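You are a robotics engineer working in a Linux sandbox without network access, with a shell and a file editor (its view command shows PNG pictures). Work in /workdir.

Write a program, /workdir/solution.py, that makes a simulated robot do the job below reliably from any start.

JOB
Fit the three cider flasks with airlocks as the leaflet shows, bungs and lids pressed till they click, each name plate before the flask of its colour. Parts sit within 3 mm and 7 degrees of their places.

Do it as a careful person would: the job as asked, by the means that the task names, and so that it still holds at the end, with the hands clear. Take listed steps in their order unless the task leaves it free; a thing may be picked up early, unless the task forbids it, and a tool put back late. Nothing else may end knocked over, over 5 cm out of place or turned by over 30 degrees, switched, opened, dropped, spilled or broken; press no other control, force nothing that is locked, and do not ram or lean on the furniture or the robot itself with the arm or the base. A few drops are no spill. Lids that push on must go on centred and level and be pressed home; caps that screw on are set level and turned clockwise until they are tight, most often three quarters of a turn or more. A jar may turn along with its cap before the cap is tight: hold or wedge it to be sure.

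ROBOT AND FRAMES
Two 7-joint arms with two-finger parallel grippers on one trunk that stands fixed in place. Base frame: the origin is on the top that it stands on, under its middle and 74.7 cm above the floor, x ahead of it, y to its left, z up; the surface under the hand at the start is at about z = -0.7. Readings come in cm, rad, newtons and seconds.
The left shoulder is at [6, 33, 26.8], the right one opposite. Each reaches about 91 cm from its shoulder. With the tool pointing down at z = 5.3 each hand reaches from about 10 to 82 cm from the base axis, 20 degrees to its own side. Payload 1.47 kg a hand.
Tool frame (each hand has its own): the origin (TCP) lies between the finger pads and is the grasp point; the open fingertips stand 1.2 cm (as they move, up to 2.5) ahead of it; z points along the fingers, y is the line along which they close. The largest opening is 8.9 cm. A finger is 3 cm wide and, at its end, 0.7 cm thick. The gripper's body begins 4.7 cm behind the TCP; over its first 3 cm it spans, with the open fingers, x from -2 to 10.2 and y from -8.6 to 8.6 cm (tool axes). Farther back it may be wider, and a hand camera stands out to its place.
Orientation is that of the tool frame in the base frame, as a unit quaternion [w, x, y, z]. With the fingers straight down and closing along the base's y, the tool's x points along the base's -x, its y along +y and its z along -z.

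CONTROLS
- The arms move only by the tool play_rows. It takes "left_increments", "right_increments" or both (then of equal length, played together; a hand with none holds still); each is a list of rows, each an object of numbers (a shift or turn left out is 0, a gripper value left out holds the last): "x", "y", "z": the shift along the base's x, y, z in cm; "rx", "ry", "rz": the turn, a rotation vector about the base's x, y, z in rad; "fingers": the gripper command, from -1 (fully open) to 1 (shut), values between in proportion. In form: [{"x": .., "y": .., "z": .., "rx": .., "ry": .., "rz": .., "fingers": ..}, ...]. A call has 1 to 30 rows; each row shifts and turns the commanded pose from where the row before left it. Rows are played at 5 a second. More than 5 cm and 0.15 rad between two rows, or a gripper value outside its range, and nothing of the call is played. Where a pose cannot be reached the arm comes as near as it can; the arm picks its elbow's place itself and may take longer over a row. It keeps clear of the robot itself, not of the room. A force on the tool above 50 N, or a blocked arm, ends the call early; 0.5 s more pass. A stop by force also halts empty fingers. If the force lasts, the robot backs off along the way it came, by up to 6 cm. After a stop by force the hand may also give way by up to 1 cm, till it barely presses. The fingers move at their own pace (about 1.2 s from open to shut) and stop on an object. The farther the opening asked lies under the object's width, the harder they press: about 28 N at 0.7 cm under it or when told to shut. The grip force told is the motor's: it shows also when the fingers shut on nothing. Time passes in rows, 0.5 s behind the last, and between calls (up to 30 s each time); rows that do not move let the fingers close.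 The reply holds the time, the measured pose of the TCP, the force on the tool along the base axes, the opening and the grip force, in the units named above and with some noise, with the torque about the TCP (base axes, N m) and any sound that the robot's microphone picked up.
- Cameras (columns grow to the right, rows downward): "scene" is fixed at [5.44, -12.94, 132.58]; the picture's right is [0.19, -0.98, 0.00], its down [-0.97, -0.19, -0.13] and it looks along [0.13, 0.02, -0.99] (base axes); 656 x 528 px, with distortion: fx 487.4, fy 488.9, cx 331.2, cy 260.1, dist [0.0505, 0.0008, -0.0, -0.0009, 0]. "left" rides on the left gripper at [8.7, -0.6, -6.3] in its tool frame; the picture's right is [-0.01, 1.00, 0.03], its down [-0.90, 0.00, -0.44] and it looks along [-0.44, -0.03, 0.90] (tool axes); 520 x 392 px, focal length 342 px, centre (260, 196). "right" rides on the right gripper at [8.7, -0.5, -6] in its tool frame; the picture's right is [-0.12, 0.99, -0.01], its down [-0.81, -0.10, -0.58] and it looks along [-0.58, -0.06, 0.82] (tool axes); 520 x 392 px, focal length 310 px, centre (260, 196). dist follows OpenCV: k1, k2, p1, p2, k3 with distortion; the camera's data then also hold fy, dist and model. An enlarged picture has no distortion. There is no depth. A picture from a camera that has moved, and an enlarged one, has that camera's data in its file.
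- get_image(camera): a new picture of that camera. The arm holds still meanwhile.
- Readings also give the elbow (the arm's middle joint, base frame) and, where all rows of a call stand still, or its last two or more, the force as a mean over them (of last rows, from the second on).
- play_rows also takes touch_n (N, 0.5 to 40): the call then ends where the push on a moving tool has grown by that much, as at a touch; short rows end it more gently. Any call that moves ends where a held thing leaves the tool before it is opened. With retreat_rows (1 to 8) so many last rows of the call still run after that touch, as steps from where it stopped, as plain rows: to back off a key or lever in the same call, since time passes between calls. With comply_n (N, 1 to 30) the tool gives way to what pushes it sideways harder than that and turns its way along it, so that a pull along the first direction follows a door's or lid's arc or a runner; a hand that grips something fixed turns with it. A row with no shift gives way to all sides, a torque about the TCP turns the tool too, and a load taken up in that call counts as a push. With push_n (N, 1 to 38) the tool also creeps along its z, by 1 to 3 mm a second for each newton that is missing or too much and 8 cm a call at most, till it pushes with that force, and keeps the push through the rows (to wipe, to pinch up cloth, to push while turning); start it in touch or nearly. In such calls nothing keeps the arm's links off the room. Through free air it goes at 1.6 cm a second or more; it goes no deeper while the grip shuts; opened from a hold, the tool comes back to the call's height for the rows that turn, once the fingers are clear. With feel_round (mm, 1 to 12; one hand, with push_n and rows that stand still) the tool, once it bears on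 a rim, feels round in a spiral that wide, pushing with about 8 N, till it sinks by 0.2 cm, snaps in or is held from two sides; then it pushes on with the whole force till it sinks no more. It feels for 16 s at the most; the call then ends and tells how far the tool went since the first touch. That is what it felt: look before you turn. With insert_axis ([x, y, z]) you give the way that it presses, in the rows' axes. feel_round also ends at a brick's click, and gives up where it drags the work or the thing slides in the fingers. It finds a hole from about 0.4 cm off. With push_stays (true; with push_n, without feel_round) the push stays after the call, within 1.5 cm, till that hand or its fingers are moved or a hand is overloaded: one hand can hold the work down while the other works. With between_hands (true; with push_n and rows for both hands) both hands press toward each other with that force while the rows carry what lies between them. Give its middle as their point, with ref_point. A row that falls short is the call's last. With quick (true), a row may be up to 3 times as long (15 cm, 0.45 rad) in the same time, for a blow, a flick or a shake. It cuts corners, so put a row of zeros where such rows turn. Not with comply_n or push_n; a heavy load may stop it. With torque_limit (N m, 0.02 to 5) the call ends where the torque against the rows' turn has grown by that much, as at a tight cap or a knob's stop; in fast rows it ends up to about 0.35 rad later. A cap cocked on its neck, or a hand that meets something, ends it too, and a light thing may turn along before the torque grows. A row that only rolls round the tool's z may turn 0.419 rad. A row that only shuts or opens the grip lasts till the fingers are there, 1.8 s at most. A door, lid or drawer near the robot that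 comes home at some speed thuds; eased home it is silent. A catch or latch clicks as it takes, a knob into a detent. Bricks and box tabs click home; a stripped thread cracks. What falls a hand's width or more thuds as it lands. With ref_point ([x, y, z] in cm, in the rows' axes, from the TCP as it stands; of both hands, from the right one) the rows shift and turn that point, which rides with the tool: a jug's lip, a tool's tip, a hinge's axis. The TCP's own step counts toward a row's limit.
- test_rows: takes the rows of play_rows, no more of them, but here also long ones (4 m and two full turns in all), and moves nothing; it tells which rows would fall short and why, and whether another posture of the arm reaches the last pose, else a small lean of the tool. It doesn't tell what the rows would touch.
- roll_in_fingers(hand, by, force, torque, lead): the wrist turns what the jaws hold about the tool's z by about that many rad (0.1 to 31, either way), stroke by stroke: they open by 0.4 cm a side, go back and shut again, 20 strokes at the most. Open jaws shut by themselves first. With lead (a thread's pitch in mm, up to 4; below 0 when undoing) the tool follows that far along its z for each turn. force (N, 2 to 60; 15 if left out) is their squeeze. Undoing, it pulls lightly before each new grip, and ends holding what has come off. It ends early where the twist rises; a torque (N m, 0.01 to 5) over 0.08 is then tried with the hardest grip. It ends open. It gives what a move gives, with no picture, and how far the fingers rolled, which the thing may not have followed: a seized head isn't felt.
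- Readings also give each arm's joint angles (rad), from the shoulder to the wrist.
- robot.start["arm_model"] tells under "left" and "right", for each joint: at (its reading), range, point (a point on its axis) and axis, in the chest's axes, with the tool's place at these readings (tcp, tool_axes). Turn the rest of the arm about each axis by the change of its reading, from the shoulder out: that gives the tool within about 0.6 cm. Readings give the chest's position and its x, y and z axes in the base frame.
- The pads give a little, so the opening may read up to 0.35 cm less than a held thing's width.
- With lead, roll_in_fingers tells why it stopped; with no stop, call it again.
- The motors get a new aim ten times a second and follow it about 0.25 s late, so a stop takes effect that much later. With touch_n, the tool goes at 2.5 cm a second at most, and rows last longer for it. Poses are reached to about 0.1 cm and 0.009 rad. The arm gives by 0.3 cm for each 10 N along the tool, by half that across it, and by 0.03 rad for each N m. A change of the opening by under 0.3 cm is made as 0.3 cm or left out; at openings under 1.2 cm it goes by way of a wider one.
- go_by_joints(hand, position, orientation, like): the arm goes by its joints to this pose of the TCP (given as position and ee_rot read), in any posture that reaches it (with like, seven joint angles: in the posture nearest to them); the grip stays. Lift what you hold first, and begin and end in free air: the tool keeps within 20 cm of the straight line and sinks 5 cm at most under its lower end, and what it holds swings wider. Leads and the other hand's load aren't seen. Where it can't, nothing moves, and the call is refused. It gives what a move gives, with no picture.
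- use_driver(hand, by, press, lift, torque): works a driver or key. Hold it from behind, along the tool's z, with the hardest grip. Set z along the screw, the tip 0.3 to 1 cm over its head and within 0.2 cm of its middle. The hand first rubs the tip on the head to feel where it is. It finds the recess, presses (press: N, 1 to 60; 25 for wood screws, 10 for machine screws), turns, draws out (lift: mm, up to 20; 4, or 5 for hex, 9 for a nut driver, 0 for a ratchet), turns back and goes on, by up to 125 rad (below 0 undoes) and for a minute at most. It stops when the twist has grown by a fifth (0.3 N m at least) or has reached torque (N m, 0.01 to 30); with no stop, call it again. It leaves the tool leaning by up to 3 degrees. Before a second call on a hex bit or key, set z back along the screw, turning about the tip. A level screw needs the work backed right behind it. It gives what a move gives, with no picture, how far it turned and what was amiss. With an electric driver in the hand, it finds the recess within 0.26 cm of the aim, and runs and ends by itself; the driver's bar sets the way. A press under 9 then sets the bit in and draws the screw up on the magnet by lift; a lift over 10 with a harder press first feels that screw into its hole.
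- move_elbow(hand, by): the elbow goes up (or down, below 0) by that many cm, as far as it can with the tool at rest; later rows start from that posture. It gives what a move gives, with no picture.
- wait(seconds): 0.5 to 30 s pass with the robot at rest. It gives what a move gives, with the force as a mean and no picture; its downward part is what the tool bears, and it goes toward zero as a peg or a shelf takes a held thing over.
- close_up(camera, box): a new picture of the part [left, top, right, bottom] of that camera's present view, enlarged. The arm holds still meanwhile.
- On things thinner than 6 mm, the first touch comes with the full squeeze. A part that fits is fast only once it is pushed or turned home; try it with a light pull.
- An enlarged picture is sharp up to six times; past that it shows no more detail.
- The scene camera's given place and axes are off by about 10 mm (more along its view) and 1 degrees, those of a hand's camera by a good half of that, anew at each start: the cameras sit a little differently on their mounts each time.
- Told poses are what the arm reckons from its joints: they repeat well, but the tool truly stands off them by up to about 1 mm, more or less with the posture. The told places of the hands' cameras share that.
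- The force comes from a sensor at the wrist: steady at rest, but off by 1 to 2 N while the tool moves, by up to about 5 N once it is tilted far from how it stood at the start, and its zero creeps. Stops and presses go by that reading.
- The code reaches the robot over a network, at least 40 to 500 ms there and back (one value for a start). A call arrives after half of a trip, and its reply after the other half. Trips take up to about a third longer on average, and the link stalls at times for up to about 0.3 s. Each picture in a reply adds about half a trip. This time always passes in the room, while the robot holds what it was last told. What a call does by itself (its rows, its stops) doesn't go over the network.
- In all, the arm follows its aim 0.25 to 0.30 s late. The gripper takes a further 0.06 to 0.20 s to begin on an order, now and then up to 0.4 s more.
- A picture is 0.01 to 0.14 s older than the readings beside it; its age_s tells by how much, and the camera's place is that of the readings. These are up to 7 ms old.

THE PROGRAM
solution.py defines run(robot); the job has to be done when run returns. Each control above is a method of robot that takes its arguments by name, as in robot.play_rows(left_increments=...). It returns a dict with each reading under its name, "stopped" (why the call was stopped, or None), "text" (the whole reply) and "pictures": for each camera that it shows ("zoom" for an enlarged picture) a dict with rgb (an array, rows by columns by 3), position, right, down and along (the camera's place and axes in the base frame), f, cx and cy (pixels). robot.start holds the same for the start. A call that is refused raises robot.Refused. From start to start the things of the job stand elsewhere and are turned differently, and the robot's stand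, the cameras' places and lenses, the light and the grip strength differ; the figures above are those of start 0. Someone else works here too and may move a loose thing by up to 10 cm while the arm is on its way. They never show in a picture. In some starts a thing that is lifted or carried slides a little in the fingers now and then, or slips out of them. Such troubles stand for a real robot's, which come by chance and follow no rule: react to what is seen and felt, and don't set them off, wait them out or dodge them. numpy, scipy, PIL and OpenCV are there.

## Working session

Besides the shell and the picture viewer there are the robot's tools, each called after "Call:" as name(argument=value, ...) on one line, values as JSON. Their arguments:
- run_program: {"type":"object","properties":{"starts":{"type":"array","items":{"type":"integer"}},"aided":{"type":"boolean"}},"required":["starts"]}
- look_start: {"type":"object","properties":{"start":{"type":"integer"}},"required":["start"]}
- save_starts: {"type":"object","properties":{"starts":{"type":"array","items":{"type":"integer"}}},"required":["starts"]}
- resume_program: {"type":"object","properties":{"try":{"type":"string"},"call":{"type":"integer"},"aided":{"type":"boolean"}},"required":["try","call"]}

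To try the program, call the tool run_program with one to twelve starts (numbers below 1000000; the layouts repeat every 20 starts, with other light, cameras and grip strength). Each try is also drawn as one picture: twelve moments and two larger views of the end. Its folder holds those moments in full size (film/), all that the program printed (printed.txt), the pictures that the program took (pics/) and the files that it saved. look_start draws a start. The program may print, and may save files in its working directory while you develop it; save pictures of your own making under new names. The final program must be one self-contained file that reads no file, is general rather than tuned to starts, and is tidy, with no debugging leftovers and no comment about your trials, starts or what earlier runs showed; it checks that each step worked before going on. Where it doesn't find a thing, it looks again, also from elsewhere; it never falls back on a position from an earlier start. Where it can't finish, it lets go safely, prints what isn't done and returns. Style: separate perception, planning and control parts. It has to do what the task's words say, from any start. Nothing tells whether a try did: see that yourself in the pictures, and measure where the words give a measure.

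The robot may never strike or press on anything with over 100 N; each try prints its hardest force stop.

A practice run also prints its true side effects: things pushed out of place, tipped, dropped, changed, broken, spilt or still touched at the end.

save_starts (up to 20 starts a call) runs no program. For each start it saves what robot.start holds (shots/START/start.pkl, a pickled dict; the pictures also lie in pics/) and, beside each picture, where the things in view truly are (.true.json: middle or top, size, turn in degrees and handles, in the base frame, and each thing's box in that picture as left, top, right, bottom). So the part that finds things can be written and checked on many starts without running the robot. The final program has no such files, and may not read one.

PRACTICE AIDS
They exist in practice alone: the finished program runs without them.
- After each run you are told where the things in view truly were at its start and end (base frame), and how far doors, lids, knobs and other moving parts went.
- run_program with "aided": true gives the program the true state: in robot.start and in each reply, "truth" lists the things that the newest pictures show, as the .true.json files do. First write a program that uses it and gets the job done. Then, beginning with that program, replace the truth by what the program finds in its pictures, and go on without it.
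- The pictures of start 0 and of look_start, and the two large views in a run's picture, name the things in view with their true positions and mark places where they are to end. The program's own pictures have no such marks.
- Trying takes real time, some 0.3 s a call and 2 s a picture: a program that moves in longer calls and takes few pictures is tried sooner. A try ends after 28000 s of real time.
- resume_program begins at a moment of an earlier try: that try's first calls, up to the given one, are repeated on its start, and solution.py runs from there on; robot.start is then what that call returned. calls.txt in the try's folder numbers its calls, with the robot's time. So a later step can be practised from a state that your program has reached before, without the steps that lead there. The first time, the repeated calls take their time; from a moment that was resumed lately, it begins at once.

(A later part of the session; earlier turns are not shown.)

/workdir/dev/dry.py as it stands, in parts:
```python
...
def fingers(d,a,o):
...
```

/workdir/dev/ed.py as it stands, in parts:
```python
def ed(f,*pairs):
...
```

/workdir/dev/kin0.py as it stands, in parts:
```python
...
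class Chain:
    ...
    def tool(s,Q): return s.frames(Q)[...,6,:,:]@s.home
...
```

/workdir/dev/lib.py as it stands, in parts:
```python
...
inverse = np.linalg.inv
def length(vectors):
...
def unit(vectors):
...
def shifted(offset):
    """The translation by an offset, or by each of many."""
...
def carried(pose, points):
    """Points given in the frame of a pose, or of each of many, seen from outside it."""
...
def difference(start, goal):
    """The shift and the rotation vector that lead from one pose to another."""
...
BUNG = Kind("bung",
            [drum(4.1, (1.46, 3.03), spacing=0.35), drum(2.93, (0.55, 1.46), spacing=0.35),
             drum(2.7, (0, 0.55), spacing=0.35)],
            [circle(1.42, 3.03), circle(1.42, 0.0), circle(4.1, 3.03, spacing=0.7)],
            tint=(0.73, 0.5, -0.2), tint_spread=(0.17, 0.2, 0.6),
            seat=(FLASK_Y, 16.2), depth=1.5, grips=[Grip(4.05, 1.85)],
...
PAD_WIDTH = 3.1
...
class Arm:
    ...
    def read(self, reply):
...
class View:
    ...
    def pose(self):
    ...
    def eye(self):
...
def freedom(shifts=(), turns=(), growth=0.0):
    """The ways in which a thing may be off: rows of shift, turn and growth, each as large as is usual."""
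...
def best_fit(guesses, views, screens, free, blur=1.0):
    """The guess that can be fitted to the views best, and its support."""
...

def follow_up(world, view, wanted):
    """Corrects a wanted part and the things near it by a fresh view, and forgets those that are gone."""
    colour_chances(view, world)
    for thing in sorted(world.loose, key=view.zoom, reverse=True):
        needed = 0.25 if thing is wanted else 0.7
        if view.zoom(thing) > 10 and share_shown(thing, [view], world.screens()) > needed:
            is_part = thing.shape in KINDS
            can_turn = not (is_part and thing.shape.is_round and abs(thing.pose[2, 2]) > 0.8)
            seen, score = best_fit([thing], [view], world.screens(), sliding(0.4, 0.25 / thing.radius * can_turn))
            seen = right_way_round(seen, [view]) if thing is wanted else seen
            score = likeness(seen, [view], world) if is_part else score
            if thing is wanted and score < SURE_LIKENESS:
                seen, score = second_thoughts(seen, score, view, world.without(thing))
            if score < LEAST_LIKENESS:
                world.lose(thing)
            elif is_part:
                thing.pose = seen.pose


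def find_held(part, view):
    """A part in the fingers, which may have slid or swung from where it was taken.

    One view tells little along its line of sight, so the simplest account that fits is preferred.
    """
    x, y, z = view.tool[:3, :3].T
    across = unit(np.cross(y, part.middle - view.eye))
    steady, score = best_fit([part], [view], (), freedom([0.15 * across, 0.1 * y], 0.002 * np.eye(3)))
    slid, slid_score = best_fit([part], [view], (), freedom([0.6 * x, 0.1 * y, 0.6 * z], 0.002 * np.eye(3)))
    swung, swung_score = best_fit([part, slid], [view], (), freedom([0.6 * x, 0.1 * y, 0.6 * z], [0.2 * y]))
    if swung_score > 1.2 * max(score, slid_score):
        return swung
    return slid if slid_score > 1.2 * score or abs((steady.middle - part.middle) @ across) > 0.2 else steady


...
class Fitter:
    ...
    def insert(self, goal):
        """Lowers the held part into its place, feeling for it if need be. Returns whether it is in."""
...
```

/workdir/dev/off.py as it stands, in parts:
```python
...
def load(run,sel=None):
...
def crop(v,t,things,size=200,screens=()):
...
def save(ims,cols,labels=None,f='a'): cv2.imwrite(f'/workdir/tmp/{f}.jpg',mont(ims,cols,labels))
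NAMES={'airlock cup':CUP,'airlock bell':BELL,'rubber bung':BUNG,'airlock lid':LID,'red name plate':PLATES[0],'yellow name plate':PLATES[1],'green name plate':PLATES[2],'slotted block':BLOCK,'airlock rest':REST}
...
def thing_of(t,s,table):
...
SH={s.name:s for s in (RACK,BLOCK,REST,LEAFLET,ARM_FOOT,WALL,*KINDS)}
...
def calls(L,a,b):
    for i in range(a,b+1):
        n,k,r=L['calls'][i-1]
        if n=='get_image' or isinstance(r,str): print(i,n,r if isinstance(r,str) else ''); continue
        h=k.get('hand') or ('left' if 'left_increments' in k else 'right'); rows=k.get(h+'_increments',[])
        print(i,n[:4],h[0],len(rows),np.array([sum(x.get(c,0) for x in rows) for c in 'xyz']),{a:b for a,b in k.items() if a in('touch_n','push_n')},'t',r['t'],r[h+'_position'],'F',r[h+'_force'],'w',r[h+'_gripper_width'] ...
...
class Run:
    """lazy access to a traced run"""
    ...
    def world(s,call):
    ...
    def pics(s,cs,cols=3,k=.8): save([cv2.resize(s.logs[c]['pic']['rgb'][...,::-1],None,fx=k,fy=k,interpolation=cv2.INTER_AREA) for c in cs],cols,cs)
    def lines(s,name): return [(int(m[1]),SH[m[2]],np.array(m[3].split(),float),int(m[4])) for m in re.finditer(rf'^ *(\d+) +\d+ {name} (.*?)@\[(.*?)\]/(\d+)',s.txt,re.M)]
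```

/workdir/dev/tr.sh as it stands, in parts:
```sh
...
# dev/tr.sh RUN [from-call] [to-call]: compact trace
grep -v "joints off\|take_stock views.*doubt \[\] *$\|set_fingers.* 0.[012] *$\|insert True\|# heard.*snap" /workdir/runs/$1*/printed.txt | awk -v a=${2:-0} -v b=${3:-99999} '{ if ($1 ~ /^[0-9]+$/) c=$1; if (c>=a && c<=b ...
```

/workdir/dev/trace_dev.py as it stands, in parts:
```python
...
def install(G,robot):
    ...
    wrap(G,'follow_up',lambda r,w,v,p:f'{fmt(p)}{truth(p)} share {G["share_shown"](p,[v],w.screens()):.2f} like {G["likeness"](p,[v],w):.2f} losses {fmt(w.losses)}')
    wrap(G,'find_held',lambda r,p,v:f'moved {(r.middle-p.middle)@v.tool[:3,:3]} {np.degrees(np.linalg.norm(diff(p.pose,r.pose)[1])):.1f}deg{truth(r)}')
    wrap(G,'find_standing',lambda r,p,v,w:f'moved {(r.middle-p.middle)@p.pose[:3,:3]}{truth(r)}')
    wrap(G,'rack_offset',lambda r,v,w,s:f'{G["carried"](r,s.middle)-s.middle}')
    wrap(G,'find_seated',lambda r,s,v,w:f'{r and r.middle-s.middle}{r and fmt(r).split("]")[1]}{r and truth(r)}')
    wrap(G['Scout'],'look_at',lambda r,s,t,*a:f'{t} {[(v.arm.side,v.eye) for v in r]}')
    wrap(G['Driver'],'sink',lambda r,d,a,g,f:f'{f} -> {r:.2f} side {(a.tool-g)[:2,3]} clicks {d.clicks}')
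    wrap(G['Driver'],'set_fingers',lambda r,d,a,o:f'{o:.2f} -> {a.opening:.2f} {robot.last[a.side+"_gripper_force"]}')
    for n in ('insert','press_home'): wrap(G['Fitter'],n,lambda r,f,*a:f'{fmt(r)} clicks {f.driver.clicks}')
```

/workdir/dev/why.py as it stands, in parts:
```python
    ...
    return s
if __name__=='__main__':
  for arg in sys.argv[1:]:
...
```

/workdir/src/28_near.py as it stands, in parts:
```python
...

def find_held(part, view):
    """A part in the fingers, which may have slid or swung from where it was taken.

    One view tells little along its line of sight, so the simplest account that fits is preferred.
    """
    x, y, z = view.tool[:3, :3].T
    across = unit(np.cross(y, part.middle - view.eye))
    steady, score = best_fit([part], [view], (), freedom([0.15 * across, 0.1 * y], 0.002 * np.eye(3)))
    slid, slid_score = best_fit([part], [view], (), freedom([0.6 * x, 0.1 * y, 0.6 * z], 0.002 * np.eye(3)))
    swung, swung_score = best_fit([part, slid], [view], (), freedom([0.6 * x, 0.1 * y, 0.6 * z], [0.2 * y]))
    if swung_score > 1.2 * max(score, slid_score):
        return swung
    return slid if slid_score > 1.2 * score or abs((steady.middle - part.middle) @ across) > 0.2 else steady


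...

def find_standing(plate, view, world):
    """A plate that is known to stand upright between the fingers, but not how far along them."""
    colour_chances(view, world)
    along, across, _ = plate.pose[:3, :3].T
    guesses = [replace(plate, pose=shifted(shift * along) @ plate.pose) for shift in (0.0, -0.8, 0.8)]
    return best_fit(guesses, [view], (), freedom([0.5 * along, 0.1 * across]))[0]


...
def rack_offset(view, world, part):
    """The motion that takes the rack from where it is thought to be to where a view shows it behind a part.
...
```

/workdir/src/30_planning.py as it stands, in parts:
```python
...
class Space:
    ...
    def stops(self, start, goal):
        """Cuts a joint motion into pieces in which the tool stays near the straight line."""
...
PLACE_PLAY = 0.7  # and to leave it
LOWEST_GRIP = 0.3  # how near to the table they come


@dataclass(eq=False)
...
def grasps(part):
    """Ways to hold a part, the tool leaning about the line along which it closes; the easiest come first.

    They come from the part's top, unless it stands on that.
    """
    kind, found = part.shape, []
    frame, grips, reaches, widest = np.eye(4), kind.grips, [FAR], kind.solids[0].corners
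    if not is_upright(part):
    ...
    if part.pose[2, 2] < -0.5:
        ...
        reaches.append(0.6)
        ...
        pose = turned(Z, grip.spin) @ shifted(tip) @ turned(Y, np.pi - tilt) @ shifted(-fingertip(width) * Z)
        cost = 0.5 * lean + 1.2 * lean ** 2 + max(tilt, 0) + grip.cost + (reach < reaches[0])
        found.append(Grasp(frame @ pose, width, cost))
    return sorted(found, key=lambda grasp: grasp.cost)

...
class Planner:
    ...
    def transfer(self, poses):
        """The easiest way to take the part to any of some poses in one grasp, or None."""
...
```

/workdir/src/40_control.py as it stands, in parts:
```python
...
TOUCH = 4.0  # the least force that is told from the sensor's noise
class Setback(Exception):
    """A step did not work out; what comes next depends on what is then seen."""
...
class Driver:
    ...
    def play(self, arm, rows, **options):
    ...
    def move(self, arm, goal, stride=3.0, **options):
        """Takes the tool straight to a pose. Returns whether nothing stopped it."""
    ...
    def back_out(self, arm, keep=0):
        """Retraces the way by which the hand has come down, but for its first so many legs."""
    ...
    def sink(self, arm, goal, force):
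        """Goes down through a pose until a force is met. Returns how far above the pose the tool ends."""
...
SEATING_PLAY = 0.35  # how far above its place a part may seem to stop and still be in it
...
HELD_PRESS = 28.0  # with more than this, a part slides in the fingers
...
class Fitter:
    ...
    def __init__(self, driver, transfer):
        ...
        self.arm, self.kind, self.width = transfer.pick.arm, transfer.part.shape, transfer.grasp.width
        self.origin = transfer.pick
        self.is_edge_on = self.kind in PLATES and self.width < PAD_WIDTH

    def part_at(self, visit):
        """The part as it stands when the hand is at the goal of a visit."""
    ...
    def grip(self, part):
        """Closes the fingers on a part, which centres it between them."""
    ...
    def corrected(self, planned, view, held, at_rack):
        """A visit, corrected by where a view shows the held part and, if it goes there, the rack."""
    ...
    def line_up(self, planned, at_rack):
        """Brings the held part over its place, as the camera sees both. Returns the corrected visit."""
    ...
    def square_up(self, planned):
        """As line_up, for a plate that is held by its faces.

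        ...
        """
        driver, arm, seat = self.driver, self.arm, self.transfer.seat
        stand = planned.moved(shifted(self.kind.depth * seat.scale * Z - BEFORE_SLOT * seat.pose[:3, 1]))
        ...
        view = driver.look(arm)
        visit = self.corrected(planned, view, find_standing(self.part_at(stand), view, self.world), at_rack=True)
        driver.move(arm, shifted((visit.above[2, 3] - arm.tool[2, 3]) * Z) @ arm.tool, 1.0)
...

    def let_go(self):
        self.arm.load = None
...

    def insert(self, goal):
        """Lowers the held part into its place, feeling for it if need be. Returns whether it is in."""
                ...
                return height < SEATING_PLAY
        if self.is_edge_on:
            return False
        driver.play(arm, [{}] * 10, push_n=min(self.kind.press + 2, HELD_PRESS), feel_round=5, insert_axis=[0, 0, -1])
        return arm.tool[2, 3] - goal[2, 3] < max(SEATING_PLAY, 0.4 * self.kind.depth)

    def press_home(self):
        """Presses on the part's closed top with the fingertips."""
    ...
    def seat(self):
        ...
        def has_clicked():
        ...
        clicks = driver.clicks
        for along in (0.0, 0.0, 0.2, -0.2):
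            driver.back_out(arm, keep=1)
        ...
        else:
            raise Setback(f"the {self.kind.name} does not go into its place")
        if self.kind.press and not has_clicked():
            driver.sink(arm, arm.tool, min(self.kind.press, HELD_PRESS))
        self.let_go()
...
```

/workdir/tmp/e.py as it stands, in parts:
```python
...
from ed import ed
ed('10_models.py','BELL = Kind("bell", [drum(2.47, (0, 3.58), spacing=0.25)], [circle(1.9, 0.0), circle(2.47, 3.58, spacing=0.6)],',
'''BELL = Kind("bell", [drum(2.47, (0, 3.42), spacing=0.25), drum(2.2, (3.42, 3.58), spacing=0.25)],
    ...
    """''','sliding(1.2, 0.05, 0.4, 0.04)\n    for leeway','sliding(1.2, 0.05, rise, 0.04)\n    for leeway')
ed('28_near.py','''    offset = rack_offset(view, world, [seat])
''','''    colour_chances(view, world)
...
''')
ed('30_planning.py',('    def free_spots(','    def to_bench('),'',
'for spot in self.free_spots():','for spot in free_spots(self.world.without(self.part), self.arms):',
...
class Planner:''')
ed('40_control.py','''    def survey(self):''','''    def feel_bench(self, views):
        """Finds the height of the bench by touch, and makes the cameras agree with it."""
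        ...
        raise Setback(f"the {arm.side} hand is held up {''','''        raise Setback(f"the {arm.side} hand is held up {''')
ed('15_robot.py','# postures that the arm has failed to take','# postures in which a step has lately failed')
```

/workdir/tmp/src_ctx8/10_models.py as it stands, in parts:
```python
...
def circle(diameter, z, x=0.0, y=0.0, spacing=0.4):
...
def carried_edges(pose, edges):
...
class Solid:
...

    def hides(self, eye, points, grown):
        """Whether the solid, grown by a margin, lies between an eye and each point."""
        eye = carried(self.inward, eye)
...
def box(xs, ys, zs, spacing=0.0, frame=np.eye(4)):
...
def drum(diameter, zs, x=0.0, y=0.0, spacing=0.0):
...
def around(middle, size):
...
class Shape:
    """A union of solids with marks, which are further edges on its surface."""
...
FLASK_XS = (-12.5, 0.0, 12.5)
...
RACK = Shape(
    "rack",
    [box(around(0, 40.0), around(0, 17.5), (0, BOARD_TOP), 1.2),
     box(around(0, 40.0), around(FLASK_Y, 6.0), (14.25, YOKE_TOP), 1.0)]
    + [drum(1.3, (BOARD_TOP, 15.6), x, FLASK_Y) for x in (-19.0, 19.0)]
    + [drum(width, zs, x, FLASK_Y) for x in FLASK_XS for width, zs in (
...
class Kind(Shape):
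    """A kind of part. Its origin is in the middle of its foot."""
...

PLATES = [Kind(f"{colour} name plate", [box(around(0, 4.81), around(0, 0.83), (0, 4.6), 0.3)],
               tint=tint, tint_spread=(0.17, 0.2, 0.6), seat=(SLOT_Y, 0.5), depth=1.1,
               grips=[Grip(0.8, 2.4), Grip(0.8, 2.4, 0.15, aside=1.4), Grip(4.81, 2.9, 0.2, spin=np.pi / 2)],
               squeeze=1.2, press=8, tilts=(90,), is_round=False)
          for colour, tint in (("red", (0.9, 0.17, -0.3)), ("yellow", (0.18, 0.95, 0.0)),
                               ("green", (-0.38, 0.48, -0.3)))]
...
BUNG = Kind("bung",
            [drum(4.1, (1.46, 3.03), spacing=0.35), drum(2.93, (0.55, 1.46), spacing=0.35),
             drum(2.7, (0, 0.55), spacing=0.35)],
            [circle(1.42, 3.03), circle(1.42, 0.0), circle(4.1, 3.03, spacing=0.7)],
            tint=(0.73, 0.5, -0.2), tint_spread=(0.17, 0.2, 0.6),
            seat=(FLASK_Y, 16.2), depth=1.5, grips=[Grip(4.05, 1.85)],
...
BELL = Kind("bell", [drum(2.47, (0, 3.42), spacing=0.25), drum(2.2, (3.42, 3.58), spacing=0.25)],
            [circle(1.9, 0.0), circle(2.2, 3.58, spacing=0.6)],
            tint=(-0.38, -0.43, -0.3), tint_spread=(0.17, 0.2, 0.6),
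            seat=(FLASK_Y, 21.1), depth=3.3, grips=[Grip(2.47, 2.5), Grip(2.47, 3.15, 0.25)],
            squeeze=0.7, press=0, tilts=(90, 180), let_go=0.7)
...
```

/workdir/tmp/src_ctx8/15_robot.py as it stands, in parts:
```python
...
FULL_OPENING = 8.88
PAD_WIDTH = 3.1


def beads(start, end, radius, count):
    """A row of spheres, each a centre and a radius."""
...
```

View /workdir/tmp/a.jpg

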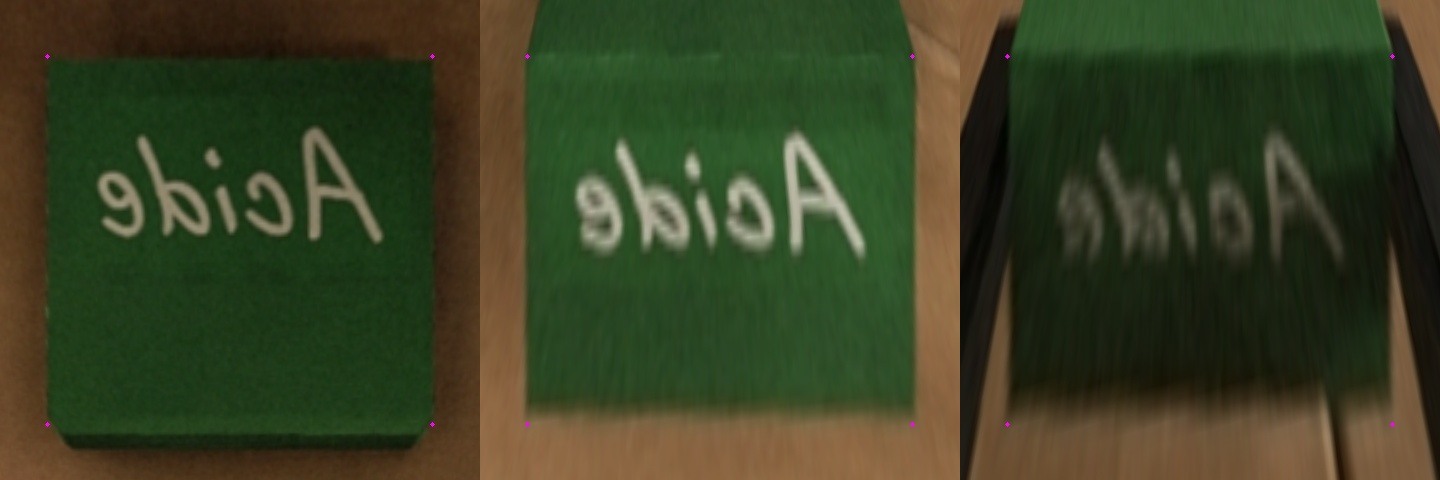

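```bash
cd /workdir
cat > dev/held_test.py <<'E'
"""re-runs the first find_held of each transfer; prior = true pick pose + logged follow_up error"""
from off import *
def cases(run):
    R=Run(run); part=None
    for ln in R.txt.splitlines():
        m=re.match(r' *(\d+) +\d+ (\w+) (.*)',ln)
        if not m: continue
        c=int(m[1])
        if m[2]=='next_transfer': part=None; load=None
        if m[2]=='follow_up' and part is None:
            k,p,t=re.match(r'(.*?)@\[(.*?)\]/(\d+)',m[3]).groups(); k=SH[k]; p=np.array(p.split(),float); w=R.world(c)
            tt=[x for x in R.logs[c]['truth'] or [] if NAMES.get(x['name']) is k]
            if int(t) or not tt: part=False; continue
            part=thing_of(min(tt,key=lambda x:length(x['centre']-p)),w.rack.scale,w.table); true0=part.middle; part.pose=shifted(p-part.middle)@part.pose
        if m[2]=='set_fingers' and part and load is None:
            side='left' if 'left_increments' in R.L['calls'][c-1][1] else 'right'; a=R.A[side]; a.read(R.L['calls'][c-1][2])
            ih=inverse(a.tool)@part.pose; load=replace(part,pose=shifted(-replace(part,pose=ih).middle*Y)@ih); true0=carried(inverse(a.tool),true0)
        if m[2]=='find_held' and part and load:
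            w=R.world(c); v=R.view(c); p=replace(load,pose=v.tool@load.pose); tt=[x for x in v.truth if NAMES.get(x['name']) is p.shape]; part=False
            if tt: t=min(tt,key=lambda x:length(x['centre']-p.middle)); yield c,w,v,p,np.array(t['centre']),carried(inverse(v.tool),t['centre'])-true0
if __name__=='__main__':
  for run in sys.argv[1:]:
    for c,w,v,p,t,slide in cases(run):
        r=find_held(p,v,w); R3=v.tool[:3,:3]; e=(r.middle-t)@R3
        if length(e)>0.2 or length(slide[[0,2]])>0.2 or length(difference(p.pose,r.pose)[1])>.03: print(run,c,p.shape.name[:6],'true slide',slide[[0,2]],'moved',(r.middle-p.middle)@R3,round(np.degrees(length(difference(p.pose,r.pose)[1]))),'err',e)
E
cat > tmp/t.py <<'E'
import sys; sys.path.insert(0,'/workdir/dev')
from held_test import *
ims=[];lab=[]
for run in ('018','022','023_start103','023_start115'):
    for c,w,view,part,t,slide in cases(run):
        x,y,z=view.tool[:3,:3].T; across = unit(np.cross(y, part.middle - view.eye)); R3=view.tool[:3,:3]
        steady, score = best_fit([part], [view], (), freedom([0.15 * across, 0.1 * y], 0.002 * np.eye(3)))
        slid, slid_score = best_fit([part], [view], (), freedom([0.6 * x, 0.1 * y, 0.6 * z], 0.002 * np.eye(3)))
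        sw, sw_score = best_fit([part, slid], [view], (), freedom([0.6 * x, 0.1 * y, 0.6 * z], [0.2 * y]))
        print(run[-3:],c,part.shape.name[:5],'true',slide[[0,2]],'across %.2f'%((steady.middle-part.middle)@across),'slid',((slid.middle-part.middle)@R3)[[0,2]],'%.2f %.2f %.2f'%(score,slid_score/score,sw_score/score),round(np.degrees(length(difference(part.pose,sw.pose)[1]))))
        if part.shape is BUNG and run[-3:] in('115','103'): ims.append(crop(view,part,[steady],400)); lab.append(c)
save(ims,3,lab)
E
python tmp/t.py
```

```text
018 41 yello true [ 0.09 -0.03] across -0.13 slid [ 0.02 -0.26] 0.63 1.05 1.05 0
018 68 red n true [ 0.07 -0.02] across -0.05 slid [0.09 1.03] 0.57 0.84 0.98 7
018 96 green true [ 0.09 -0.04] across 0.00 slid [-0.01  1.27] 0.56 0.87 1.03 10
018 125 bung true [-0.01 -0.01] across 0.09 slid [-0.35  0.37] 0.38 1.12 0.96 20
018 223 bung true [0.06 0.03] across -0.01 slid [ 1.23 -0.82] 0.27 1.27 1.27 16
018 278 bung true [ 0.01 -0.07] across 0.05 slid [-0.08  0.13] 0.51 1.06 1.04 1
018 304 bung true [-0.02 -0.1 ] across -0.03 slid [ 1.43 -0.03] 0.40 0.68 0.69 3
018 332 cup true [ 0.08 -0.01] across 0.07 slid [ 0.13 -0.15] 0.46 1.03 1.15 2
018 360 cup true [-0.   -0.01] across -0.03 slid [-0.01 -0.04] 0.50 1.01 0.99 2
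018 387 cup true [0.21 0.12] across 0.37 slid [ 0.41 -0.03] 0.60 1.04 1.05 0
018 417 bell true [ 0.05 -0.01] across -0.09 slid [-0.07 -0.06] 0.60 1.00 1.03 3
018 440 bell true [0.01 0.02] across -0.09 slid [-0.14 -0.  ] 0.52 1.02 1.12 4
018 463 bell true [ 0.1  -0.03] across -0.08 slid [-0.04 -0.07] 0.56 1.00 1.05 3
018 506 lid true [-0.02 -0.11] across 0.25 slid [ 0.58 -0.31] 0.43 1.29 1.30 1
018 602 lid true [ 0.24 -0.01] across 0.18 slid [0.18 0.07] 0.62 1.01 1.00 0
018 626 lid true [0.04 0.36] across 0.26 slid [-0.04  0.52] 0.55 1.04 1.08 1
018 653 lid true [ 0.12 -0.1 ] across 0.43 slid [ 0.69 -0.23] 0.44 1.16 1.20 2
018 701 lid true [ 0.01 -0.04] across 0.39 slid [ 0.6 -0.2] 0.42 1.14 1.18 2
018 749 lid true [-0.09 -0.09] across 0.36 slid [ 0.6  -0.19] 0.47 1.13 1.16 1
018 797 lid true [ 0.01 -0.08] across 0.34 slid [ 0.6  -0.23] 0.44 1.12 1.15 1
022 50 yello true [0.01 0.03] across -0.09 slid [-0.07 -0.06] 0.45 1.00 1.00 1
022 76 red n true [-0.55  0.28] across -0.10 slid [-0.51  0.65] 0.42 1.16 1.16 1
022 104 green true [-0.04  0.  ] across -0.04 slid [-0.16  0.16] 0.38 1.04 1.05 1
022 194 green true [-0.02 -0.01] across -0.06 slid [-0.07  0.  ] 0.41 1.00 1.07 8
022 223 bung true [0.   0.01] across -0.03 slid [-0.33  0.27] 0.37 1.15 1.16 0
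022 246 bung true [ 0.03 -0.06] across -0.07 slid [-0.09 -0.02] 0.50 1.00 1.09 2
022 270 bung true [ 0.03 -0.01] across -0.08 slid [-0.13  0.02] 0.50 1.02 1.05 1
022 293 cup true [-0.06  0.1 ] across -0.08 slid [-0.02 -0.1 ] 0.42 0.98 0.99 1
022 371 bell true [-0.12 -0.06] across -0.04 slid [ 0.   -0.06] 0.60 1.00 1.07 3
022 395 bell true [ 0.1  -0.01] across -0.01 slid [ 0.08 -0.08] 0.58 1.01 1.09 3
022 419 bell true [-0.1   0.01] across -0.09 slid [-0.11 -0.01] 0.62 1.00 1.06 2
022 443 lid true [-0.05 -0.01] across -0.07 slid [-0.01 -0.09] 0.59 1.01 1.04 1
022 467 lid true [0.05 0.52] across 0.36 slid [-0.03  0.54] 0.50 1.35 1.36 0
022 494 lid true [-0.12 -0.04] across -0.08 slid [-0.04 -0.08] 0.62 1.00 1.01 1
103 102 yello true [ 0.09 -0.03] across 0.04 slid [ 0.23 -0.13] 0.26 1.25 1.25 0
103 183 yello true [0.18 0.64] across 0.24 slid [-1.79 -1.74] 0.24 0.64 0.46 11
103 331 bung true [0.09 0.03] across 0.02 slid [-0.27  0.24] 0.40 1.10 1.30 10
103 356 bung true [ 0.1  -0.07] across 0.02 slid [-0.04  0.05] 0.54 1.06 1.07 2
103 392 bung true [ 0.04 -0.05] across -0.02 slid [-0.09  0.06] 0.51 1.03 1.03 2
103 449 cup true [-0.    0.04] across 0.00 slid [-0.07  0.07] 0.53 1.04 1.05 1
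103 473 cup true [ 0.07 -0.01] across -0.01 slid [-0.11  0.09] 0.54 1.10 1.12 1
103 499 bell true [-0.03 -0.01] across -0.03 slid [ 0.01 -0.05] 0.64 0.99 1.08 4
103 523 bell true [ 0.01 -0.04] across -0.00 slid [ 0.04 -0.04] 0.61 0.98 1.00 3
103 547 bell true [ 0.03 -0.03] across -0.01 slid [-0.   -0.01] 0.63 1.00 1.06 3
103 573 lid true [0.08 0.07] across 0.09 slid [0.04 0.09] 0.62 1.01 1.02 1
103 596 lid true [0.25 0.06] across 0.08 slid [ 0.13 -0.01] 0.63 1.05 1.05 0
103 623 lid true [0.04 0.05] across -0.04 slid [-0.01 -0.04] 0.64 1.01 1.03 1
115 180 green true [ 0.1  -0.17] across -0.01 slid [-0.27  0.22] 0.54 1.10 1.11 4
115 261 green true [0.66 0.13] across 0.15 slid [0.05 0.15] 0.34 0.99 1.12 0
115 353 bung true [-0.04 -0.05] across 0.13 slid [-0.34  0.4 ] 0.42 1.07 1.06 1
115 385 bung true [-0.07 -0.11] across 0.06 slid [-0.14  0.19] 0.50 1.15 1.15 1
115 409 bung true [ 0.03 -0.07] across 0.10 slid [-0.05  0.16] 0.47 1.10 1.14 1
115 438 cup true [-0.03 -0.07] across 0.07 slid [0.02 0.09] 0.66 0.99 0.97 0
115 462 cup true [ 0.06 -0.03] across 0.06 slid [-0.   0.1] 0.56 1.02 1.03 0
115 486 cup true [ 0.05 -0.03] across 0.07 slid [0.04 0.07] 0.69 1.01 1.00 1
115 511 bell true [-0.07 -0.08] across 0.09 slid [0.03 0.09] 0.60 1.01 1.08 3
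115 535 bell true [ 0.05 -0.1 ] across 0.06 slid [-0.04  0.11] 0.57 1.02 1.14 3
115 559 bell true [ 0.09 -0.03] across 0.10 slid [0.03 0.1 ] 0.57 1.03 1.09 3
115 583 lid true [ 0.03 -0.07] across 0.09 slid [0.04 0.1 ] 0.60 1.01 1.02 1
115 606 lid true [ 0.02 -0.01] across 0.08 slid [0.   0.12] 0.61 1.02 1.04 1
115 630 lid true [ 0.04 -0.03] across 0.11 slid [-0.04  0.17] 0.60 1.09 1.09 0
```

View /workdir/tmp/a.jpg

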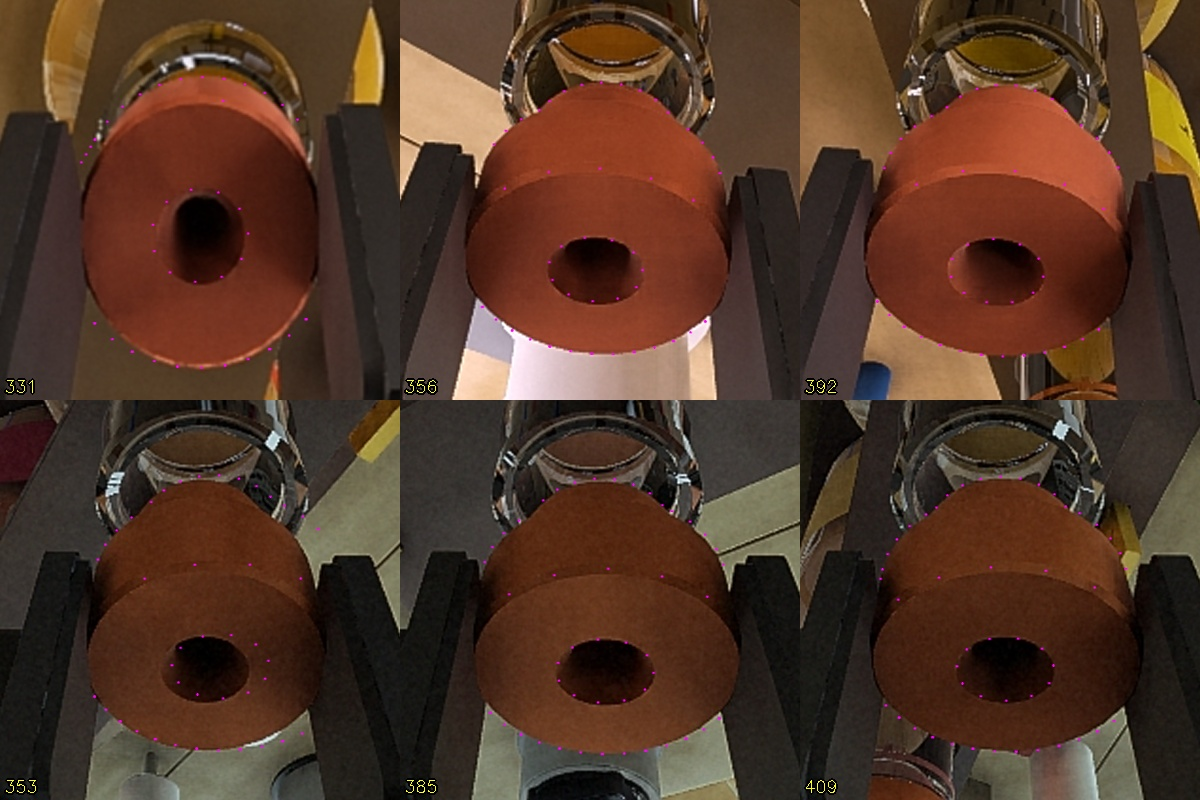

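```bash
cd /workdir; grep -c "squeezed" src/28_near.py; python - <<'E'
import sys; sys.path.insert(0,'dev')
from ed import ed
ed('10_models.py',
'''PLATES = [Kind(f"{colour} name plate", [box(around(0, 4.81), around(0, 0.83), (0, 4.6), 0.3)],
''','''PLATES = [Kind(f"{colour} name plate",
               [box(around(0, 4.81), around(0, 0.83), (0.27, 4.6), 0.3),
                box(around(0, 4.47), around(0, 0.5), (0, 0.27), 0.3)],
''',
'''            [drum(4.1, (1.46, 3.03), spacing=0.35), drum(2.93, (0.55, 1.46), spacing=0.35),
             drum(2.7, (0, 0.55), spacing=0.35)],
            [circle(1.42, 3.03), circle(1.42, 0.0), circle(4.1, 3.03, spacing=0.7)],
''','''            [drum(4.1, (1.46, 2.9), spacing=0.35), drum(3.82, (2.9, 3.03), spacing=0.35),
             drum(2.93, (0.55, 1.46), spacing=0.35), drum(2.7, (0, 0.55), spacing=0.35)],
            [circle(1.42, 3.03), circle(1.42, 0.0), circle(3.82, 3.03, spacing=0.7)],
''',
'''    def hides(self, eye, points, grown):
        return np.any(''','''    def carried(self, frame):
        """The shape moved, or stretched, by a matrix."""
        return Shape(self.name, [replace(solid, frame=frame @ solid.frame) for solid in self.solids],
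                     [carried_edges(frame, mark) for mark in self.marks])

    def hides(self, eye, points, grown):
        return np.any(''')
ed('28_near.py',('def find_held(','def find_standing('),'''def squeezed(part, view):
    """A held part as it looks: the fingers flatten a rubber bung."""
    if part.shape is not BUNG:
        return part
    closing = inverse(part.pose) @ view.tool[:, 1]
    flattening = 1 - view.arm.opening / (BUNG.grips[0].width * part.scale)
    return replace(part, shape=BUNG.carried(np.eye(4) - flattening * np.outer(closing, closing)))


def find_held(part, view):
    """A part in the fingers, which may have slid or swung from where it was taken.

    One view tells little along its line of sight, so the simplest account that fits is preferred.
    """
    x, y, z = view.tool[:3, :3].T
    model, across = squeezed(part, view), unit(np.cross(y, part.middle - view.eye))
    steady, score = best_fit([model], [view], (), freedom([0.15 * across, 0.1 * y], 0.002 * np.eye(3)))
    slid, slid_score = best_fit([model], [view], (), freedom([0.6 * x, 0.1 * y, 0.6 * z], 0.002 * np.eye(3)))
    swung, swung_score = best_fit([model, slid], [view], (), freedom([0.6 * x, 0.1 * y, 0.6 * z], [0.2 * y]))
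    if swung_score > 1.2 * max(score, slid_score):
        return replace(part, pose=swung.pose)
    has_slid = slid_score > 1.2 * score or abs((steady.middle - model.middle) @ across) > 0.2
    return replace(part, pose=slid.pose if has_slid and slid_score > 0.95 * score else steady.pose)


def assembly(world):
    """The rack and what has been fitted to it, as one thing; the bells are hidden in their cups."""
    shapes = [RACK] + [kind.carried(shifted((FLASK_XS[flask], *kind.seat)))
                       for kind, flask in world.fitted if kind is not BELL]
    whole = Shape("assembly", [solid for shape in shapes for solid in shape.solids],
                  [mark for shape in shapes for mark in shape.marks])
    return replace(world.rack, shape=whole)


''')
ed('30_planning.py',
'''        cost = 0.5 * lean + 1.2 * lean ** 2 + max(tilt, 0) + grip.cost + (reach < reaches[0])
''','''        low_camera = max(tilt, 0) * (6 if width < EDGE_ON_WIDTH else 1.5)
        cost = 0.5 * lean + 1.2 * lean ** 2 + low_camera + grip.cost + (reach < reaches[0])
''',
'''LOWEST_GRIP = 0.3  # how near to the table they come
''','''LOWEST_GRIP = 0.3  # how near to the table they come
EDGE_ON_WIDTH = 1.5  # of a part that is thinner than this between them, the camera sees only an edge
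''')
ed('40_control.py',
'''        self.origin = transfer.pick
        self.is_edge_on = self.kind in PLATES and self.width < PAD_WIDTH
''','''        self.origin = transfer.pick
''',
'''        if self.is_edge_on:
            return False
''','',
('    def insert(self, goal):','    def press_home('),'''    def lower(self, goal):
        """Lowers the held part, harder if it catches on a rim. Returns how far above its place it stops."""
        height = self.driver.sink(self.arm, goal, TOUCH)
        return height if height < SEATING_PLAY else self.driver.sink(self.arm, goal, 2 * TOUCH)

    def insert(self, planned):
        """Puts the held part into its place, feeling round for it if need be. Returns whether it is in."""
        driver, arm, kind = self.driver, self.arm, self.kind
        goal = self.line_up(planned, at_rack=True).goal
        arm.way_back.append(arm.tool)
        if kind.let_go:
            return driver.move(arm, goal, 0.4, touch_n=TOUCH) and driver.move(arm, goal)
        height = self.lower(goal)
        if not SEATING_PLAY < height < kind.depth + SEATING_PLAY:
            return height < SEATING_PLAY
        driver.play(arm, [{}] * 10, push_n=min(kind.press + 2, HELD_PRESS), feel_round=5, insert_axis=[0, 0, -1])
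        return arm.tool[2, 3] - goal[2, 3] < max(SEATING_PLAY, 0.4 * kind.depth)

    def insert_edge_on(self, planned):
        """The same for a plate that is held by its faces, which is tried at several places along its slot.

        If it stops half way in, it has swung in the fingers.
        """
        driver, arm, seat = self.driver, self.arm, self.transfer.seat
        visit, depth = self.square_up(planned), self.kind.depth * seat.scale
        for along in (0.0, 0.3, -0.3, 0.6, -0.6):
            goal = shifted(along * seat.pose[:3, 0]) @ visit.goal
            over = shifted((depth + 0.5) * Z) @ goal
            driver.move(arm, shifted((over[2, 3] - arm.tool[2, 3]) * Z) @ arm.tool)
            arm.way_back[-1] = shifted(Z) @ over
            driver.move(arm, over, 0.5)
            height = self.lower(goal)
            if height < depth - 0.25:
                break
        return height < SEATING_PLAY

''',
('        visit = self.corrected(planned, view, find_standing','    def let_go('),'''        return self.corrected(planned, view, find_standing(self.part_at(stand), view, self.world), at_rack=True)

''',
('        """As line_up, for a plate','        driver, arm, seat = '),'''        """Stands a plate that is held by its faces on the board and grips it anew. Returns the corrected visit.

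        The camera sees it edge-on, and can't tell how it has swung on the way.
        """
''',
('''        for along in (0.0, 0.0, 0.2, -0.2):''','''                break
        else:
            raise Setback(f"the {self.kind.name} does not go'''),'''        insert = self.insert_edge_on if self.width < EDGE_ON_WIDTH else self.insert
        for _ in range(3):
            driver.back_out(arm, keep=1)
            if insert(place) or has_clicked():
''')
ed('dev/trace_dev.py',"('insert','press_home')","('insert','insert_edge_on','press_home')")
ed('dev/held_test.py','find_held(p,v,w)','find_held(p,v)')
E
python dev/build.py dev/x_dev.py; cd dev; python held_test.py 018 022 023_start103 023_start115; cd ..; cat > tmp/t.py <<'E'
import sys; sys.path.insert(0,'/workdir/dev')
from off import *
for run in ('023_start103','023_start115'):
  R=Run(run)
  for m in list(re.finditer(r'^ *(\d+) +\d+ find_standing',R.txt,re.M))[::2]:
    c=int(m[1]); w=R.world(c); v=R.view(c); t=min([t for t in v.truth if 'plate' in t['name']],key=lambda t:length(t['centre']-v.tool[:3,3])); p=thing_of(t,w.rack.scale,w.table); x=p.pose[:3,0]
    p.pose[2,3]=w.table+1.6*w.rack.scale
    print(c,[round(float((find_standing(replace(p,pose=shifted(d*x)@p.pose),v,w).middle-p.middle)@x),2) for d in (-1.0,-.5,0,.5,1.0)],round((carried(rack_offset(v,w,p),p.middle)-p.middle)@x,2))
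E
python tmp/t.py
```

```text
0
2340 lines
018 68 red na true slide [ 0.07 -0.02] moved [0.06 0.02 0.07] 0 err [-0.05 -0.    0.21]
018 96 green  true slide [ 0.09 -0.04] moved [0.09 0.03 0.1 ] 0 err [ 0.03 -0.03  0.26]
018 223 bung true slide [0.06 0.03] moved [ 0.66 -0.03 -0.57] 0 err [ 1.18  0.26 -0.13]
018 332 cup true slide [ 0.08 -0.01] moved [0.06 0.03 0.05] 0 err [-0.11 -0.11  0.23]
018 387 cup true slide [0.21 0.12] moved [ 0.41  0.02 -0.03] 0 err [ 0.05 -0.03 -0.05]
018 602 lid true slide [ 0.24 -0.01] moved [0.13 0.02 0.13] 0 err [-0.02 -0.02  0.25]
018 626 lid true slide [0.04 0.36] moved [-0.04  0.05  0.52] 0 err [-0.06 -0.03  0.28]
018 797 lid true slide [ 0.01 -0.08] moved [ 0.6   0.03 -0.23] 0 err [ 0.19 -0.06 -0.04]
022 76 red na true slide [-0.55  0.28] moved [-0.07 -0.02 -0.07] 0 err [ 0.35 -0.02 -0.45]
022 467 lid true slide [0.05 0.52] moved [-0.03  0.    0.54] 0 err [-0.1   0.    0.03]
023_start103 102 yellow true slide [ 0.09 -0.03] moved [0.02 0.03 0.02] 0 err [-0.2  -0.02  0.11]
023_start103 183 yellow true slide [0.18 0.64] moved [-0.75  0.03 -2.44] 2 err [-0.57  0.05 -2.76]
023_start103 356 bung true slide [ 0.1  -0.07] moved [ 0.28  0.01 -0.28] 0 err [ 0.11  0.02 -0.28]
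023_start103 473 cup true slide [ 0.07 -0.01] moved [-0.01  0.03 -0.01] 0 err [-0.22  0.03 -0.08]
023_start103 596 lid true slide [0.25 0.06] moved [0.06 0.05 0.06] 0 err [-0.18  0.05  0.05]
023_start115 261 green  true slide [0.66 0.13] moved [0.01 0.46 0.81] 0 err [-0.34  0.42  1.04]
52 [-0.02, -0.01, -0.02, -0.02, -0.02] 0.17
76 [-0.02, -0.02, -0.05, -0.04, -0.04] 0.14
133 [0.09, 0.08, 0.09, 0.08, 0.08] 0.2
157 [-0.11, -0.12, -0.12, -0.08, -0.11] 0.11
216 [-0.1, -0.1, -0.1, -0.1, -0.1] -0.07
259 [0.02, 0.02, 0.02, 0.02, 0.02] 0.16
303 [0.02, 0.02, 0.02, 0.02, 0.02] 0.08
64 [-0.02, -0.01, -0.02, -0.01, -0.02] 0.11
131 [-0.06, -0.06, -0.06, 0.2, 0.2] 0.28
155 [0.1, -0.01, 0.01, -0.15, -0.02] 0.25
211 [-0.05, -0.05, -0.04, -0.05, 0.16] 0.27
235 [-0.06, -0.07, -0.06, -0.06, -0.06] 0.26
289 [-0.12, 0.13, 0.05, 0.05, -0.12] 0.26
313 [-0.15, -0.12, -0.13, 0.1, 0.01] 0.27
```

```bash
cd /workdir; cat > tmp/t.py <<'E'
import sys; sys.path.insert(0,'/workdir/dev')
from held_test import *
ims=[]
for run in ('018','022','023_start103','023_start115'):
    for c,w,view,part,t,slide in cases(run):
        if part.shape is not BUNG: continue
        x,y,z=view.tool[:3,:3].T; o=view.arm.opening; los=unit(part.middle-view.eye); out=[]
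        for g in (0,0.1,0.2,0.3):
            view.arm.opening=o+g; m=squeezed(part,view)
            s,sc=best_fit([m], [view], (), freedom([0.6 * x, 0.1 * y, 0.6 * z], 0.002 * np.eye(3))); out.append(f'{(s.middle-m.middle)@los:5.2f}/{(s.middle-t)@los:5.2f} {sc:.2f} |')
            if g==0.1: ims.append(crop(view,part,[s],300))
        print(run[-3:],c,round(o/part.scale,2),*out)
save(ims[3:],5)
E
python tmp/t.py
```

```text
018 125 3.53 -0.12/-0.08 0.56 | -0.03/ 0.01 0.54 |  0.06/ 0.10 0.51 |  0.14/ 0.18 0.49 |
018 223 3.74 -0.87/-0.93 0.32 | -0.84/-0.90 0.31 | -0.63/-0.69 0.30 |  0.19/ 0.12 0.29 |
018 278 3.78 -0.34/-0.26 0.50 | -0.23/-0.15 0.54 | -0.13/-0.05 0.58 | -0.04/ 0.04 0.56 |
018 304 3.93 -0.24/-0.16 0.43 | -0.12/-0.04 0.44 |  0.02/ 0.10 0.43 |  0.15/ 0.23 0.39 |
022 223 3.58 -0.08/-0.07 0.51 |  0.03/ 0.03 0.50 |  0.10/ 0.11 0.48 |  0.19/ 0.20 0.46 |
022 246 4.07 -0.21/-0.13 0.54 | -0.06/ 0.02 0.52 |  0.03/ 0.11 0.51 |  0.07/ 0.14 0.49 |
022 270 3.91 -0.24/-0.19 0.50 | -0.13/-0.07 0.52 | -0.02/ 0.04 0.50 |  0.08/ 0.13 0.49 |
103 331 3.59 -0.28/-0.29 0.60 | -0.13/-0.13 0.57 | -0.07/-0.08 0.54 |  0.01/ 0.00 0.53 |
103 356 3.88 -0.39/-0.28 0.56 | -0.26/-0.14 0.58 | -0.14/-0.03 0.60 | -0.05/ 0.06 0.57 |
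103 392 3.96 -0.31/-0.27 0.54 | -0.17/-0.14 0.55 | -0.05/-0.01 0.53 |  0.05/ 0.08 0.50 |
115 353 3.52 -0.10/-0.18 0.55 |  0.01/-0.07 0.56 |  0.10/ 0.02 0.55 |  0.18/ 0.10 0.53 |
115 385 3.87 -0.20/-0.25 0.56 | -0.10/-0.15 0.59 |  0.01/-0.05 0.57 |  0.10/ 0.04 0.55 |
115 409 4.01 -0.10/-0.10 0.55 |  0.01/ 0.01 0.55 |  0.10/ 0.10 0.50 |  0.18/ 0.18 0.47 |
```

```bash
cd /workdir; python - <<'E'
import sys; sys.path.insert(0,'dev')
from ed import ed
ed('15_robot.py','''PAD_WIDTH = 3.1
''','''PAD_WIDTH = 3.1
PAD_GIVE = 0.17  # how much less than the width of a held part the opening reads
EDGE_ON_WIDTH = 1.5  # of a held part that is thinner than this, the camera sees only an edge
''')
ed('30_planning.py','''EDGE_ON_WIDTH = 1.5  # of a part that is thinner than this between them, the camera sees only an edge
''','')
ed('28_near.py','1 - view.arm.opening / (','1 - (view.arm.opening + PAD_GIVE) / (',
'''    x, y, z = view.tool[:3, :3].T
    model,''','''    if view.arm.opening < EDGE_ON_WIDTH:
        return part
    x, y, z = view.tool[:3, :3].T
    model,''')
E
python dev/build.py dev/x_dev.py; cd tmp; timeout 200 python ../dev/dry.py 15 2>&1 | tail -2; cd ../dev; time ./par.sh plan_test.py
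```

```text
2343 lines
All three flasks are fitted.
447 20.777021884918213
0 r0e r0e r0e | l0 l0 r0 | l-30 r0 r0 | r0 r0 r0 | r0 r0 r0 | 12s
1 l23e l15e r0e | l-15 l15 r-15 | l-45 l-45 l0 | l0 l0 l-15 | l-15 l0 l0 | 10s
2 r38f r-45f r-45f | r15 r0 r15 | l0 l-75 r15 | r-15 r0 r-15 | l-15 r0 r-15 | 20s
3 r-38f r-45f r-45f | r-15 r0 r0 | l-45 r0 r0 | r15 r0 r0 | l-15 l0 r0 | 15s
4 r-38f r0e r-38f | r0 r0 r0 | r0 l0 r0 | r0 r0 r0 | r0 r15 r0 | 10s
5 -- r-38f r-60f | r-30 l0 r30 | r15 l0 r15 | r15 r15 r15 | r15 l0 r15 | 22s
6 r0e r0e r0e | r0 r0 r0 | l0 l0 l-30 | r0 r0 r0 | r0 r0 r0 | 11s
7 r0e r0e r0e | r0 r0 r0 | l-60 r0 r0 | r0 r-15 r0 | r0 r0 r0 | 11s
8 r0e r0e r8e | l0 r0 r0 | l0 l0 r-15 | r-15 r0 r0 | r-15 r0 r0 | 9s
9 r0e r0e r0e | r0 r0 r0 | l-30 l0 r0 | r0 l0 r0 | r0 r0 r0 | 9s
10 r0e r-38f r8e | l0 l0 l15 | l-45 r0 r0 | l-15 r0 r-15 | r0 l0 l-15 | 22s
11 r0e l-38f r0e | l0 l15 l-30 | l0 l0 l0 | l-45 r-15 r-15 | r0 r0 l15 | 16s
12 r-38f r0e r-45f | l0 l0 r0 | r0 l0 r0 | r0 r0 r0 | r0 r0 r0 | 11s
13 r0e l-38f l0e | l0 l0 l0 | l0 l0 l0 | l0 l0 l0 | l0 l0 r0 | 8s
14 r0e r0e r0e | l-15 r0 r0 | r-15 r0 r0 | r0 r0 r0 | r0 r0 r0 | 8s
15 r-45f r-38f r-45f | l-15 l0 r0 | r0 r0 r0 | r0 r0 r0 | r-15 r-15 r0 | 16s
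16 -- r-45f r-38f | r-30 r15 r15 | r15 l0 r15 | r15 l0 r15 | r15 r15 r15 | 27s
17 r-38f r0e r-45f | l0 l0 r0 | r0 l0 l15 | l0 r0 r0 | r0 r0 r15 | 11s
18 r0e r0e r0e | r0 r0 r0 | l0 l0 r0 | r0 r0 r0 | r-15 r0 r0 | 8s
19 r-38f r-38f r-45f | l15 l0 r0 | l-15 l-15 r15 | r-15 r0 r15 | r-15 r0 r0 | 17s
real	2m26.497s
user	4m27.349s
sys	0m6.584s
```

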